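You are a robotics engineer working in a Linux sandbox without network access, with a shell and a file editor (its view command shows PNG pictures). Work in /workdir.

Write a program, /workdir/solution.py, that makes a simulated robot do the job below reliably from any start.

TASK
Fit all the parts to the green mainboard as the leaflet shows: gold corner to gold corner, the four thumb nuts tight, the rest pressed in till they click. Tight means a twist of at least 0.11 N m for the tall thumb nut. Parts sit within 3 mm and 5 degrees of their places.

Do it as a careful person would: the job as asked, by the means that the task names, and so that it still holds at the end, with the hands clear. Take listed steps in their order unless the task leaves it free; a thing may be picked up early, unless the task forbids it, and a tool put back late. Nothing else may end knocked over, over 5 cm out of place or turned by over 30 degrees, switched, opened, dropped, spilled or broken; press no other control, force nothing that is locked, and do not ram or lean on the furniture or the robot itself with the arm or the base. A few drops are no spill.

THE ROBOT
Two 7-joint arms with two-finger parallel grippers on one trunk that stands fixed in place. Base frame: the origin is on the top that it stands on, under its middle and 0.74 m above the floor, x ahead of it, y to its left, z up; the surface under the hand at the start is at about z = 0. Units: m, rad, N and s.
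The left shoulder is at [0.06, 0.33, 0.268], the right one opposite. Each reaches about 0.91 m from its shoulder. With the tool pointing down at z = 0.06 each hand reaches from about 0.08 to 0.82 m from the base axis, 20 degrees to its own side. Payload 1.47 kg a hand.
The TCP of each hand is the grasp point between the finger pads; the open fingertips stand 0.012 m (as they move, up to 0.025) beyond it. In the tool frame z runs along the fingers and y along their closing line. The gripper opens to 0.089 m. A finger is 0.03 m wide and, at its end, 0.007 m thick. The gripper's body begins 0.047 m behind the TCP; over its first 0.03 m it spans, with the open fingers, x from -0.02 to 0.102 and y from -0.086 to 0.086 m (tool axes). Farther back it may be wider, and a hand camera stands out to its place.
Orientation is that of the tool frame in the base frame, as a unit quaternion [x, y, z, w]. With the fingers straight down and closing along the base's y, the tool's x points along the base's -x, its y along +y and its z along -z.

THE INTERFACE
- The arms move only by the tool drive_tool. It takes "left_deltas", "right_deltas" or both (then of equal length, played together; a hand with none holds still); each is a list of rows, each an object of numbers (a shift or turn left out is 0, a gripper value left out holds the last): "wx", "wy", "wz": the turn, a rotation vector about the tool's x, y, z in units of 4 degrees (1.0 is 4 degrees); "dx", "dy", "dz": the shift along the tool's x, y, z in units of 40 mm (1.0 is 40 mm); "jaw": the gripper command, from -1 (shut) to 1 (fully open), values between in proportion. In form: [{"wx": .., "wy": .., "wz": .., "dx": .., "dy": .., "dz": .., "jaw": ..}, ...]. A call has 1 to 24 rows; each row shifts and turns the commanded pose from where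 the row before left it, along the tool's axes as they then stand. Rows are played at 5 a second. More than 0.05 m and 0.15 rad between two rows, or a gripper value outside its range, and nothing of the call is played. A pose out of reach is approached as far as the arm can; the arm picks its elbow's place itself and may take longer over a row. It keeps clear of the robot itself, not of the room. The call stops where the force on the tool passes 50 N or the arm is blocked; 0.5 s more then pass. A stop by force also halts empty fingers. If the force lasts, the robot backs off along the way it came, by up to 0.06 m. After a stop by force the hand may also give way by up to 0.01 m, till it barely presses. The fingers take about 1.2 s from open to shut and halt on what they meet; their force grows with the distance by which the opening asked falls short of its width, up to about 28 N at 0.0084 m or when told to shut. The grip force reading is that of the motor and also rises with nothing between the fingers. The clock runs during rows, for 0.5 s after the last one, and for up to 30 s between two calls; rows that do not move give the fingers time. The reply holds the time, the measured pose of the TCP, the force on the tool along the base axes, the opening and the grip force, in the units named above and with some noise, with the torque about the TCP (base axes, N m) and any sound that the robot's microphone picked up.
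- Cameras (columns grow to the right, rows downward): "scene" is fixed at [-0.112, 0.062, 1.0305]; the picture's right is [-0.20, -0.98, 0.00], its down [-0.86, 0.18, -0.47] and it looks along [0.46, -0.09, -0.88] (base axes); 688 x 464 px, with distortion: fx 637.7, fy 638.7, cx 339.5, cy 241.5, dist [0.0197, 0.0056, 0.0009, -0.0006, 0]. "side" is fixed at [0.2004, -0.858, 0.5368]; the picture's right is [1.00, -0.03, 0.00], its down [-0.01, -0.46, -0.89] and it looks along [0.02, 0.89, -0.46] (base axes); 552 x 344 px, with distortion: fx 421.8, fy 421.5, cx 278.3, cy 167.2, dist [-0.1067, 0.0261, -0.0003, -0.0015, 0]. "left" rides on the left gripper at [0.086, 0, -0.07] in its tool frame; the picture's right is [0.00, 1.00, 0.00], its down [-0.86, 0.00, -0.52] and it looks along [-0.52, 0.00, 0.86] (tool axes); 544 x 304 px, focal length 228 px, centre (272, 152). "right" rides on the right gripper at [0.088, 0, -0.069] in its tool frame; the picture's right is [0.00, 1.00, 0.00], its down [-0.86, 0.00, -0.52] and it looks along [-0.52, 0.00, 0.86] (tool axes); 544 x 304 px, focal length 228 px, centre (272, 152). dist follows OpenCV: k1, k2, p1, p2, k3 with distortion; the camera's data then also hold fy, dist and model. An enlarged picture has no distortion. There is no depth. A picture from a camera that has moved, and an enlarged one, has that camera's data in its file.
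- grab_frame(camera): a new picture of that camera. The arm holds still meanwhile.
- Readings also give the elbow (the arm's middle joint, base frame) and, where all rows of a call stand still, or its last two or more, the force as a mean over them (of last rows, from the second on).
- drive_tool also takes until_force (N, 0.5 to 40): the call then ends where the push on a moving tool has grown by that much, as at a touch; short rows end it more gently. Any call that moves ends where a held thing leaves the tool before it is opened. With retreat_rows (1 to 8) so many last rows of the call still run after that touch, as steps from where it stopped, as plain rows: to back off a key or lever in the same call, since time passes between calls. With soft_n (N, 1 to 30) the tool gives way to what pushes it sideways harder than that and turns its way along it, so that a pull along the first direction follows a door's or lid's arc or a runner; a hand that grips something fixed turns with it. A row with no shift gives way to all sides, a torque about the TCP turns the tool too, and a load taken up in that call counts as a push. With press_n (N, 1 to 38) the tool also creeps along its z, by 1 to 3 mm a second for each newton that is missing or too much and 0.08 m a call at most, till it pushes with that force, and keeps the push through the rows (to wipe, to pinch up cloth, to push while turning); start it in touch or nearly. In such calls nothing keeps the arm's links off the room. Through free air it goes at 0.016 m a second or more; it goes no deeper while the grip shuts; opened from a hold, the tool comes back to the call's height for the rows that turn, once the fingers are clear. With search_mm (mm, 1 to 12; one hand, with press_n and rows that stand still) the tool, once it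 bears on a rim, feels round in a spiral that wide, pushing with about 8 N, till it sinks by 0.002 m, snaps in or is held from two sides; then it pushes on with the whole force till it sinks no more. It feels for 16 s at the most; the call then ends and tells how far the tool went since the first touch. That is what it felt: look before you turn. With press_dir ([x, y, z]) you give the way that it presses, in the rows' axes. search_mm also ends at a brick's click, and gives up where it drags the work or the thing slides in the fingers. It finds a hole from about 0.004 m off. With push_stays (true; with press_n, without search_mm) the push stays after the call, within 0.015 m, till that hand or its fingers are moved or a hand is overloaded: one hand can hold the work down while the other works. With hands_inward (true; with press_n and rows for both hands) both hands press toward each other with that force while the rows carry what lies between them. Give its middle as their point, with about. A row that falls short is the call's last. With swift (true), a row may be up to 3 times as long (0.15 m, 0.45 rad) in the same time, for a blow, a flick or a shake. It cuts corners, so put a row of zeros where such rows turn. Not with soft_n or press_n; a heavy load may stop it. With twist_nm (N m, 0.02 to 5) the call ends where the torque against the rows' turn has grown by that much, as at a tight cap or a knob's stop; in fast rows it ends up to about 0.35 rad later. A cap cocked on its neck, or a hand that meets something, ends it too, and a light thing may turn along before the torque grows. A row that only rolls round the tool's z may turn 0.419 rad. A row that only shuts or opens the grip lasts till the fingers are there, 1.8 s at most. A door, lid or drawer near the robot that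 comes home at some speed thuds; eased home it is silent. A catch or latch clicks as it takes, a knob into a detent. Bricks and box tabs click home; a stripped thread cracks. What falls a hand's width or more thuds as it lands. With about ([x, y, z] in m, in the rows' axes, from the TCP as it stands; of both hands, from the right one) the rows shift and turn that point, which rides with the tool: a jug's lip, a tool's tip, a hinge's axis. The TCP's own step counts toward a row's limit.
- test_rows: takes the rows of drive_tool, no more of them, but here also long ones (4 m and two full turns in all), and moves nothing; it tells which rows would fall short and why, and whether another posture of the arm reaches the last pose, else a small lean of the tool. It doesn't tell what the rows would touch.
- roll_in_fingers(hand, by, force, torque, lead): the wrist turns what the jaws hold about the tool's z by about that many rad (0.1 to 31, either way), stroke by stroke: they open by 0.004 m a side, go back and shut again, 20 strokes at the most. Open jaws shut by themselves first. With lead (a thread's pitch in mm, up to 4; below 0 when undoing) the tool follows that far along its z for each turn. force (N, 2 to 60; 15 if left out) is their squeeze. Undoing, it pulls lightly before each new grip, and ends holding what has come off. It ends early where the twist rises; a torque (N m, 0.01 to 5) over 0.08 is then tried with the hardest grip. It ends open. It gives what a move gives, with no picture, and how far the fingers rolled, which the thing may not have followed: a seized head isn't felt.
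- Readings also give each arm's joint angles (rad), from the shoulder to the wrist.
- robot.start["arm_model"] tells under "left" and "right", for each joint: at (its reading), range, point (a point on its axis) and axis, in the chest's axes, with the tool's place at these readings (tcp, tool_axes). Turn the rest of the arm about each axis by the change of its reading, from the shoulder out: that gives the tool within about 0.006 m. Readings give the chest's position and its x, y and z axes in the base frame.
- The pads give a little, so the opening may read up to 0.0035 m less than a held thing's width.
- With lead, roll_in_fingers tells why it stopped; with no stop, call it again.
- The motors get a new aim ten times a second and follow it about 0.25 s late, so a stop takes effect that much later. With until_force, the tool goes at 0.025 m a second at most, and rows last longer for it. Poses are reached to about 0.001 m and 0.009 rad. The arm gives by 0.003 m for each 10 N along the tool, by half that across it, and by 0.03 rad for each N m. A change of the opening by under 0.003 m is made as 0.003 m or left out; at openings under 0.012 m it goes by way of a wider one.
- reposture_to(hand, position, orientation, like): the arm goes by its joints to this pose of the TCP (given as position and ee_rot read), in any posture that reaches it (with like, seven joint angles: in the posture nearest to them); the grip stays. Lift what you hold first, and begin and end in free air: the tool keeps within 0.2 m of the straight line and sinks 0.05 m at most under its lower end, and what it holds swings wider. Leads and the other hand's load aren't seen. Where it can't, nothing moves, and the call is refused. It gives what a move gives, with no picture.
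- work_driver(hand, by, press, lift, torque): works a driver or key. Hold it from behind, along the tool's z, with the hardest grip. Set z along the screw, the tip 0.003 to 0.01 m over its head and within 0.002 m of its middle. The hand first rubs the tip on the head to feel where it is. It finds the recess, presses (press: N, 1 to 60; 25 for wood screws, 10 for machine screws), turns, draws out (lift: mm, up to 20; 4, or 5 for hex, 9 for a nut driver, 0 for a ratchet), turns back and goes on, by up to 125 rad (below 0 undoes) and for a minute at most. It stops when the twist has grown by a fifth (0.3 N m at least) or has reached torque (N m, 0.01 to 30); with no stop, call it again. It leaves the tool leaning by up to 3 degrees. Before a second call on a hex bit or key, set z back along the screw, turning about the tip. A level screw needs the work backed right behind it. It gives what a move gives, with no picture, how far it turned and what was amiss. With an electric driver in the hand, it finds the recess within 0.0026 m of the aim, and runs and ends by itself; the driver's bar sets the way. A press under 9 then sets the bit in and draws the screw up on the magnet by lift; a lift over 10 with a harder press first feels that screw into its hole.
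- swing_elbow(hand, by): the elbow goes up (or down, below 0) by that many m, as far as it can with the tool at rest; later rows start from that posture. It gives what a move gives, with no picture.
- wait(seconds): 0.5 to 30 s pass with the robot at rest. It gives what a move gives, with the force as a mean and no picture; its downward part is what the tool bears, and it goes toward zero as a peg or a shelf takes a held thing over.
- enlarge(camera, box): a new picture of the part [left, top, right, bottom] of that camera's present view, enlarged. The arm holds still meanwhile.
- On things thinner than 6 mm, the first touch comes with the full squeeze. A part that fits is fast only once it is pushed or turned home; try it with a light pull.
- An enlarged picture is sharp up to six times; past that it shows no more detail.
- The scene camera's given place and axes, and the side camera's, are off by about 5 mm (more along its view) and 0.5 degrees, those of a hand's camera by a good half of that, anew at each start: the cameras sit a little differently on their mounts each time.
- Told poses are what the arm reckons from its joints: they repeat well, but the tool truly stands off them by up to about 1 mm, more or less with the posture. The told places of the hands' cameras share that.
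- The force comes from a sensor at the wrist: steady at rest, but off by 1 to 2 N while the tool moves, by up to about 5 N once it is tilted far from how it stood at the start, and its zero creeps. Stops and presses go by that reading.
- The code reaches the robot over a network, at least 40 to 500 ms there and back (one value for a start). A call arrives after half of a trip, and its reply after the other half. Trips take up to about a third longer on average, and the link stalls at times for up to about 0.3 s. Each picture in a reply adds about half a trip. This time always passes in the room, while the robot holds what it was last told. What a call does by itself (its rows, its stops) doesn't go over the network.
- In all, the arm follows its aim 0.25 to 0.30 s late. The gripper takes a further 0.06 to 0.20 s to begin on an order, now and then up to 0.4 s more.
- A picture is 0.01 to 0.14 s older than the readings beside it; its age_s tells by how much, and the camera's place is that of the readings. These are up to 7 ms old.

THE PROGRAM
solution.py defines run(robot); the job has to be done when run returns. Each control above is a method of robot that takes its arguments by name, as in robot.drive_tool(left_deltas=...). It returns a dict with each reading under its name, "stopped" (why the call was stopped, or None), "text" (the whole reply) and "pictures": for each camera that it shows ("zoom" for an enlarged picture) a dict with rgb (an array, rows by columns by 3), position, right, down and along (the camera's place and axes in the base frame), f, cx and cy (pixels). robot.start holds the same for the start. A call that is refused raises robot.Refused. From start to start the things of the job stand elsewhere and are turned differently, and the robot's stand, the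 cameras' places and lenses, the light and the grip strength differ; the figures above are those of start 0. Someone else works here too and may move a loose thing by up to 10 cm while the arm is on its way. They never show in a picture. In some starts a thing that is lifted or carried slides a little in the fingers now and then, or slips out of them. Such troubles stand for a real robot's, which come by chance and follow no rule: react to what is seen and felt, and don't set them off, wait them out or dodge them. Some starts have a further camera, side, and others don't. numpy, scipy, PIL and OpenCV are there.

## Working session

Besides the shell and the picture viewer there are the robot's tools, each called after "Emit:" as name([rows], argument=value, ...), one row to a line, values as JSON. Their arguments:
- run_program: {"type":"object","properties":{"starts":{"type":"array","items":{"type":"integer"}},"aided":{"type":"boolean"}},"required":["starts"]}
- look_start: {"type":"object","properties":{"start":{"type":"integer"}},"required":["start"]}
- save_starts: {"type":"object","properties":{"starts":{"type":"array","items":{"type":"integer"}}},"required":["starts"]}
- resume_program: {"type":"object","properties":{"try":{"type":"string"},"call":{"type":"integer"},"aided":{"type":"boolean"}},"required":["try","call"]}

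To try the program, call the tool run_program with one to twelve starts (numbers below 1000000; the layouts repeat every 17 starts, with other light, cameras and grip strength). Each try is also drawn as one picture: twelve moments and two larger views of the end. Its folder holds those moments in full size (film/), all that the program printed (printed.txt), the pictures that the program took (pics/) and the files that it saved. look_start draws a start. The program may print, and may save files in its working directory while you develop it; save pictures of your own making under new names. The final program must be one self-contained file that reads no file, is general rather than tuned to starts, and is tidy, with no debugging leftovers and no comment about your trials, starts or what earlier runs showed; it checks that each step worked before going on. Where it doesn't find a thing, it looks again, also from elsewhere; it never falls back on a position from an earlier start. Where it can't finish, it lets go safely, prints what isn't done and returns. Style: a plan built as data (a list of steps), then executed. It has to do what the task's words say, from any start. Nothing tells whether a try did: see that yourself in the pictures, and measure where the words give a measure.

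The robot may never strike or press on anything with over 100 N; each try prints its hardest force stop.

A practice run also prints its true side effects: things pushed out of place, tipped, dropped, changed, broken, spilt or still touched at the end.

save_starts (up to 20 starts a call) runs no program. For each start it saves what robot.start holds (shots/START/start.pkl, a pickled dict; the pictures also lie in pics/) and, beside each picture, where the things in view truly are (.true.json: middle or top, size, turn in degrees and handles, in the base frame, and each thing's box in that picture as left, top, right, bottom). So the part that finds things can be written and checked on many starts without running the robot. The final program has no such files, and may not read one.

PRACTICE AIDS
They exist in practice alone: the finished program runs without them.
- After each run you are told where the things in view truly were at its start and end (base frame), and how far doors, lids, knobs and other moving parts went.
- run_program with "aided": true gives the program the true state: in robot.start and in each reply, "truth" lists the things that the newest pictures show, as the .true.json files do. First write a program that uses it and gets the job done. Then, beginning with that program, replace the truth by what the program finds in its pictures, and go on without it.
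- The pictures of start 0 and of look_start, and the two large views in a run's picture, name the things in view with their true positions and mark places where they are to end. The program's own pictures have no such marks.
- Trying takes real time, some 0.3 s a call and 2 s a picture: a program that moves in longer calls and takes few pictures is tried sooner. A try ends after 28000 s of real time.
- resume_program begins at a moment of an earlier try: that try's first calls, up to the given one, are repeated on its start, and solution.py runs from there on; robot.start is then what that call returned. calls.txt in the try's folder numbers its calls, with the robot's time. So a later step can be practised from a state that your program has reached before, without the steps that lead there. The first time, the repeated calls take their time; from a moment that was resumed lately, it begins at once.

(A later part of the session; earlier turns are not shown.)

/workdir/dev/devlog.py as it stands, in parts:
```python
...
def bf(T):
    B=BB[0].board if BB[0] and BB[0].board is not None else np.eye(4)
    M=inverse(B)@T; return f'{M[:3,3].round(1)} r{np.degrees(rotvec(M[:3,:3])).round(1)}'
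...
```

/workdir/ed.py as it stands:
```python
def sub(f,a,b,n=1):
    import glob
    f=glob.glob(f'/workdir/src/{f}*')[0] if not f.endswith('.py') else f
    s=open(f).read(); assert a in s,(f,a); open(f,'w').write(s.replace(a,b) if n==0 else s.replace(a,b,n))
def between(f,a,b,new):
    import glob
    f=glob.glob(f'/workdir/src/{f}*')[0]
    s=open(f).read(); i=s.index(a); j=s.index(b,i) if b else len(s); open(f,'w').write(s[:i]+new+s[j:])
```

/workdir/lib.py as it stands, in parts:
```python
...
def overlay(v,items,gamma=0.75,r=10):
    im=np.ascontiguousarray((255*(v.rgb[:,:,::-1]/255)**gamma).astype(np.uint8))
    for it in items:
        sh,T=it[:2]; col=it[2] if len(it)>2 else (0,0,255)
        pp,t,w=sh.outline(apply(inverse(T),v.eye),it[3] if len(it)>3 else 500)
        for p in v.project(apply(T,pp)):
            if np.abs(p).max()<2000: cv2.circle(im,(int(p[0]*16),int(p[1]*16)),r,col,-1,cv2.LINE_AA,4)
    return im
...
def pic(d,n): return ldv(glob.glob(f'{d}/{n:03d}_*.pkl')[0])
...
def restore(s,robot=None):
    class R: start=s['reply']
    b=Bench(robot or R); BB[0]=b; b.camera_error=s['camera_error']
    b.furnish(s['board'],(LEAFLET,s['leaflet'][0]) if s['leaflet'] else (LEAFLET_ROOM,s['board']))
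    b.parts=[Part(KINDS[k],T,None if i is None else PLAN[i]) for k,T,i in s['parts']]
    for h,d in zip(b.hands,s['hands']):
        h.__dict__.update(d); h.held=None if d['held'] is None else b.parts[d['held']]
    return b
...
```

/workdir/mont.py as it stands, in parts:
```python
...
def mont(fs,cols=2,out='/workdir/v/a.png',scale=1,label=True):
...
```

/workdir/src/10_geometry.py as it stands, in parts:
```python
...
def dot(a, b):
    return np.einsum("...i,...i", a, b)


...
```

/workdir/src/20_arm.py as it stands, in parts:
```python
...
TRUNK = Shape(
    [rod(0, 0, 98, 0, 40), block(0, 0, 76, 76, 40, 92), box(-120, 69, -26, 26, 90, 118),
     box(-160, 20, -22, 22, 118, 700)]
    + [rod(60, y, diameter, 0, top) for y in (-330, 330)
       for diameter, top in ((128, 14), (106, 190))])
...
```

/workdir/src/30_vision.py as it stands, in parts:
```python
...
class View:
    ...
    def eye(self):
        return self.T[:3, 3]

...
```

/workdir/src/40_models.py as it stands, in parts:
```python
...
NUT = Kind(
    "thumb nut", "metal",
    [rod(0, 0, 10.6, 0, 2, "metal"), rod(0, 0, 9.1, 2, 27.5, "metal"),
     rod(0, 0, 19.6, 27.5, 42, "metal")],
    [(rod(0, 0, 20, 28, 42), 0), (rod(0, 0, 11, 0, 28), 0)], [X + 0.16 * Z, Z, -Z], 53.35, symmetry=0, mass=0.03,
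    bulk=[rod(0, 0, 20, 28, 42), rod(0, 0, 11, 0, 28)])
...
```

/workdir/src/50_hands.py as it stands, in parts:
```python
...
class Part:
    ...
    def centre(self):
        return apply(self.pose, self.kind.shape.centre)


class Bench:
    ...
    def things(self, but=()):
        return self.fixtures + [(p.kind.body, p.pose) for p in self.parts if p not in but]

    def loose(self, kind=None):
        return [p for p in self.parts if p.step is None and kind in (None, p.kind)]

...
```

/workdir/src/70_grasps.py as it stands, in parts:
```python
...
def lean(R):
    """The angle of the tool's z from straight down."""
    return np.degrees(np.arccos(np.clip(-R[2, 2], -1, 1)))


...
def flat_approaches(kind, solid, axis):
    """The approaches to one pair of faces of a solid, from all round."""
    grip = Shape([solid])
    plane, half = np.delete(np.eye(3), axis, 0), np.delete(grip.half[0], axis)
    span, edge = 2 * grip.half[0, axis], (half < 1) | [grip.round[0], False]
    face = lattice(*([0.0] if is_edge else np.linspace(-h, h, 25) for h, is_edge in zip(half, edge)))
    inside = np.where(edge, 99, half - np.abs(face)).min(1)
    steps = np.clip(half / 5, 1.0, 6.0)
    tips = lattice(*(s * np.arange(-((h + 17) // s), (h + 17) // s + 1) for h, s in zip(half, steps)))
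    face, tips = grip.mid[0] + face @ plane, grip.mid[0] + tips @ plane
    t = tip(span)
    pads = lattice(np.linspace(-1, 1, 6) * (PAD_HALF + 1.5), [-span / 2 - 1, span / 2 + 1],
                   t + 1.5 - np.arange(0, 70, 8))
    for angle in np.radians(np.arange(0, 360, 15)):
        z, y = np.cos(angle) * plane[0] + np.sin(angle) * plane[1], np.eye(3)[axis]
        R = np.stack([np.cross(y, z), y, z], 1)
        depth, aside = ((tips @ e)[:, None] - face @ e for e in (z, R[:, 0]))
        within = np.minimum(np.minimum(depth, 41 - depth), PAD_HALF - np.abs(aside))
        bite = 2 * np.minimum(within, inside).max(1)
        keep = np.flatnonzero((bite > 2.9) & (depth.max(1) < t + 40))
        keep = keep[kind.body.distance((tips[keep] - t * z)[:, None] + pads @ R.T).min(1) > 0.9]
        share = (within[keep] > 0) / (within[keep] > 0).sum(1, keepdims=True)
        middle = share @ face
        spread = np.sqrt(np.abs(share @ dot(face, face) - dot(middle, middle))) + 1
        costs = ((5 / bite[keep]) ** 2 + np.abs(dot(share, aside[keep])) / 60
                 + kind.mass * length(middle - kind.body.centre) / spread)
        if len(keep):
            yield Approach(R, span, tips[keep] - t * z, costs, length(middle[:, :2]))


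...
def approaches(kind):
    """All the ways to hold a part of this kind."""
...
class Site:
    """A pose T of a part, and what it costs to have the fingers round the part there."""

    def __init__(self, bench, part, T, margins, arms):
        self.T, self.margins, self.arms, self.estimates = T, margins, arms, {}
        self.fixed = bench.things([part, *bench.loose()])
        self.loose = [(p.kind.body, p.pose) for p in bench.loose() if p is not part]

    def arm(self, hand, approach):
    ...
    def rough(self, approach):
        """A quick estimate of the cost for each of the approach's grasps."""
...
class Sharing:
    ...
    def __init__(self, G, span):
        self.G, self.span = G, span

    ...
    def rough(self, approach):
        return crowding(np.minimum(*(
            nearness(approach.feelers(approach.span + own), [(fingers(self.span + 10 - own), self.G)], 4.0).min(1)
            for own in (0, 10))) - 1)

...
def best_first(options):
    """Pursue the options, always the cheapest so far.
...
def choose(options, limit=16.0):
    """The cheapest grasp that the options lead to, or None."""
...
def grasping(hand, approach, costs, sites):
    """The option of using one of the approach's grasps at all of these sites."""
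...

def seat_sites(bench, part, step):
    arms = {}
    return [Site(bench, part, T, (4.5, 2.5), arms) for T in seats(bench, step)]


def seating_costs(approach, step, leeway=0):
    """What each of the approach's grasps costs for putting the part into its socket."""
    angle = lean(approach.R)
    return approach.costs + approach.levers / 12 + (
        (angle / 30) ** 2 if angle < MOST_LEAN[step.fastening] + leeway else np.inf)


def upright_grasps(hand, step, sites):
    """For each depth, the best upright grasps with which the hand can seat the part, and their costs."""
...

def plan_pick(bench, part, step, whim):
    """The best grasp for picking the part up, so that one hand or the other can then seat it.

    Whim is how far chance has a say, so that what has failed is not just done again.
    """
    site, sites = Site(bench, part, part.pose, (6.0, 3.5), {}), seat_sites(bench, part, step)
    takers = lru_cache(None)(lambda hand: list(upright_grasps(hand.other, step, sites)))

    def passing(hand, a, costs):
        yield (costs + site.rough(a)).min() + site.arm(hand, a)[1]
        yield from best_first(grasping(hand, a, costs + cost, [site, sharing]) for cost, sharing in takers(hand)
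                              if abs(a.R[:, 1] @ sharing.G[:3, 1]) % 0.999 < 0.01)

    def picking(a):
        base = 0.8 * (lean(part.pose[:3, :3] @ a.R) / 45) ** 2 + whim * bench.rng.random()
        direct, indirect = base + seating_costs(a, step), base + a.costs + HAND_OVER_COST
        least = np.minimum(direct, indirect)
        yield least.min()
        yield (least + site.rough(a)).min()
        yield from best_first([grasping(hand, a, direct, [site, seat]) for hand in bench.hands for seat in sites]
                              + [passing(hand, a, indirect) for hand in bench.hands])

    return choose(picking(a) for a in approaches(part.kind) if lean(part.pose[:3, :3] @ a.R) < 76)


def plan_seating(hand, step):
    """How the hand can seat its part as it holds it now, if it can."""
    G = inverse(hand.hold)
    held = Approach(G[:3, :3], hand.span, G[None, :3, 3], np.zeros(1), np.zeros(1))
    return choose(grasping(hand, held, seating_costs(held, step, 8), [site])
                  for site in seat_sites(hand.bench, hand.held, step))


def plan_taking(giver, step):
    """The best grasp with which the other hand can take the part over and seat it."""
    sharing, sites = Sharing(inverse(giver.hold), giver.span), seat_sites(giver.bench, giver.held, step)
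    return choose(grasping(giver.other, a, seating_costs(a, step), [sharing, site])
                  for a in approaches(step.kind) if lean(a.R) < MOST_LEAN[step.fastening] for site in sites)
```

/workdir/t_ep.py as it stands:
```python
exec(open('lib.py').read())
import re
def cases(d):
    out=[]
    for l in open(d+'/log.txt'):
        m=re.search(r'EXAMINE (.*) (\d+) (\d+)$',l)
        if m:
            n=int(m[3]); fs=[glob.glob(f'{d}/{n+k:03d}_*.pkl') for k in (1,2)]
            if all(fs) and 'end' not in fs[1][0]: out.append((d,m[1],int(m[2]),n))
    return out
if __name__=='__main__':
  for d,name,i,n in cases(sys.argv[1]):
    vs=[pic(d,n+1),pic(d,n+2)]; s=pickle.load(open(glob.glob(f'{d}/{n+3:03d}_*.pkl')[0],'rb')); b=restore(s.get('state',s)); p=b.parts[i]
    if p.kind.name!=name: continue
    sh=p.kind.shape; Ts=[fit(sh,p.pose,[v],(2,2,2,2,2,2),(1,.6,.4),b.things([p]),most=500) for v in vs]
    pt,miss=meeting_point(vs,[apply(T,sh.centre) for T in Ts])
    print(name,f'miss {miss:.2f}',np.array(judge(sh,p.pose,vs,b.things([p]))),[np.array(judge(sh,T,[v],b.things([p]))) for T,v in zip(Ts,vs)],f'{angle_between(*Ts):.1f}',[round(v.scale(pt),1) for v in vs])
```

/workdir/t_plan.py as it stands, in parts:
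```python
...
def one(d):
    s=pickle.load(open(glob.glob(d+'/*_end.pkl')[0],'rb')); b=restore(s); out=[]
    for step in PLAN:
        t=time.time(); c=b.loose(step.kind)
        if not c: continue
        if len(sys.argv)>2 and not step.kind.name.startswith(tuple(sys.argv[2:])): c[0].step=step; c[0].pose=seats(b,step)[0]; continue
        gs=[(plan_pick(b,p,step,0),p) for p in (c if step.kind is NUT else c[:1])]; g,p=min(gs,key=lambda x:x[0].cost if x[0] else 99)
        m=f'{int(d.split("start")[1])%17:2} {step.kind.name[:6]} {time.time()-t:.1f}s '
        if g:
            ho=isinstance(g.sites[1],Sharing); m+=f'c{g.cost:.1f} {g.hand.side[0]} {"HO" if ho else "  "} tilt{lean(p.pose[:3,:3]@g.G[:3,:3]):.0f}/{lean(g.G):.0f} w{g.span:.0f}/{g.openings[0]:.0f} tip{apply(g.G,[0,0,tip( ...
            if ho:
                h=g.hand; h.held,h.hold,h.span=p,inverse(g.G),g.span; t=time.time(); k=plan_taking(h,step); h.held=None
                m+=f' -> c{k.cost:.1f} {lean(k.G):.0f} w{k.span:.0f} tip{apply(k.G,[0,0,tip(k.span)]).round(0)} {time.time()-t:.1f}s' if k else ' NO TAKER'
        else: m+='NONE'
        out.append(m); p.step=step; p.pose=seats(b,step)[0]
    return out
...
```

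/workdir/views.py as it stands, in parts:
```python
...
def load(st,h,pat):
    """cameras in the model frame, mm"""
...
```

```bash
cd /workdir && python - <<'E'
from ed import *
sub('70','t + 1.5 - np.arange(0, 70, 8))','t + 1.5 - np.r_[0:30:2.5, 30:70:7])')
sub('70','''((5 / bite[keep]) ** 2 + np.abs(dot(share, aside[keep])) / 60''','''((5 / bite[keep]) ** 2 + np.abs(dot(share, aside[keep])) / 40 + dot(share, depth[keep]) / 20''')
sub('70','''    def __init__(self, bench, part, T, margins, arms):
        self.T, self.margins, self.arms, self.estimates = T, margins, arms, {}
        self.fixed = bench.things([part, *bench.loose()])
        self.loose = [(p.kind.body, p.pose) for p in bench.loose() if p is not part]
''','''    def __init__(self, bench, parts, T, margins, arms):
        self.parts, self.T, self.margins, self.arms, self.estimates = parts, T, margins, arms, {}
        self.fixed = bench.things(parts + bench.loose())
        self.loose = [(p.kind.body, p.pose) for p in bench.loose() if p not in parts]
''')
sub('70','''def seat_sites(bench, part, step):
    arms = {}
    return [Site(bench, part, T, (4.5, 2.5), arms)''','''def seat_sites(bench, parts, step):
    arms = {}
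    return [Site(bench, parts, T, (4.5, 2.5), arms)''')
between('70','def plan_pick(','def plan_seating','''def plan_pick(bench, parts, step, whim):
    """The best grasp for picking one of the parts up, so that one hand or the other can seat it.

    Whim is how far chance has a say, so that what has failed is not just done again.
    """
    sockets = seat_sites(bench, parts, step)
    takers = lru_cache(None)(lambda hand: list(upright_grasps(hand.other, step, sockets)))

    def using(hand, site, a, direct, indirect):
        yield (np.minimum(direct, indirect) + site.rough(a)).min() + site.arm(hand, a)[1]
        yield from best_first(
            [grasping(hand, a, direct, [site, socket]) for socket in sockets] + [passing(hand, site, a, indirect)])

    def passing(hand, site, a, costs):
        yield (costs + site.rough(a)).min() + site.arm(hand, a)[1]
        yield from best_first(grasping(hand, a, costs + cost, [site, sharing]) for cost, sharing in takers(hand)
                              if abs(a.R[:, 1] @ sharing.G[:3, 1]) % 0.999 < 0.01)

    def picking(site, a):
        base = 0.8 * (lean(site.T[:3, :3] @ a.R) / 45) ** 2 + whim * bench.rng.random()
        direct, indirect = base + seating_costs(a, step), base + a.costs + HAND_OVER_COST
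        yield np.minimum(direct, indirect).min()
        yield (np.minimum(direct, indirect) + site.rough(a)).min()
        yield from best_first(using(hand, site, a, direct, indirect) for hand in bench.hands)

    sites = [Site(bench, [part], part.pose, (6.0, 3.5), {}) for part in parts]
    return choose(picking(site, a) for site in sites for a in approaches(step.kind)
                  if lean(site.T[:3, :3] @ a.R) < 76)


''')
sub('70','seat_sites(hand.bench, hand.held, step)','seat_sites(hand.bench, [hand.held], step)')
sub('70','seat_sites(giver.bench, giver.held, step)','seat_sites(giver.bench, [giver.held], step)')
sub('t_plan.py',"gs=[(plan_pick(b,p,step,0),p) for p in (c if step.kind is NUT else c[:1])]; g,p=min(gs,key=lambda x:x[0].cost if x[0] else 99)","g=plan_pick(b,c,step,0); p=g.sites[0].parts[0] if g else c[0]")
sub('t_plan.py',"else: m+='NONE'","else: m+='NONE '+bf(p.pose)+str(p.centre.round())")
sub('t_plan.py',"if len(sys.argv)>2 and not step.kind.name.startswith(tuple(sys.argv[2:]))","if len(sys.argv)>2 and not step.kind.name.startswith(tuple(sys.argv[2:]))")
E
cat > t_g.py <<'E'
exec(open('t_ep.py').read().split("if __name__")[0])
ims=[]
for d,nm,k in (('runs/014_start42','secur',0),('runs/014_start42','netw',0),('runs/014_start45','thumb',0),('runs/014_start45','thumb',3)):
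    c=[c for c in cases(d) if c[1].startswith(nm)][k]; n=c[3]
    vs=[pic(d,n+2),pic(d,n+1)]; b=restore(pickle.load(open(glob.glob(d+'/*_end.pkl')[0],'rb')))
    for v in vs: ims.append(overlay(v,[(p.kind.shape,p.pose,(0,255,0),200) for p in b.parts]+[(TRUNK,np.eye(4),(0,0,255))],r=9))
mont(ims,2,scale=1.2)
E
python t_g.py;  python t_plan.py 'runs/014*4[25]' thumb secu netw
```

```text
 8 thumb  5.0s c4.1 l    tilt62/30 w20/32 tip[ 8. -0. 24.]
 8 thumb  4.5s c4.3 l    tilt35/45 w20/32 tip[ 4.  1. 25.]
 8 thumb  9.1s c6.0 l HO tilt21/60 w11/23 tip[ 3. -2.  3.] -> c0.9 15 w20 tip[ 2. -1. 29.] 0.6s
 8 thumb  5.4s c7.7 l HO tilt55/135 w11/23 tip[ 7.  2. 20.] -> c0.7 0 w20 tip[-2. -1. 31.] 1.8s
 8 securi 2.5s NONE [303.1 147.1   1.1] r[55.6 -9.8 -6.7][ 455. -290.   10.]
 8 networ 3.3s c8.0 l HO tilt18/90 w44/56 tip[-39.   2.  29.] -> c1.1 15 w10 tip[ 5.  0. 32.] 0.1s
11 thumb  1.2s c3.5 r    tilt52/30 w20/32 tip[ 6. -0. 28.]
11 thumb  2.6s c4.6 l HO tilt2/90 w11/23 tip[-6.  3.  3.] -> c0.6 0 w20 tip[ 0.  0. 28.] 1.9s
11 thumb  2.4s c5.2 l    tilt41/45 w20/32 tip[ 6. -6. 27.]
11 thumb  3.4s NONE [340.5  -2.9   4.8] r[ 55.4 -68.7  72.9][ 298. -228.    8.]
11 securi 4.5s c6.0 l HO tilt2/90 w19/26 tip[0. 0. 2.] -> c0.8 0 w10 tip[ 0.  0. 21.] 0.1s
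11 networ 9.0s c6.9 l HO tilt43/90 w44/51 tip[-23.   3.  29.] -> c0.9 0 w10 tip[ 8.  0. 36.] 0.1s
```

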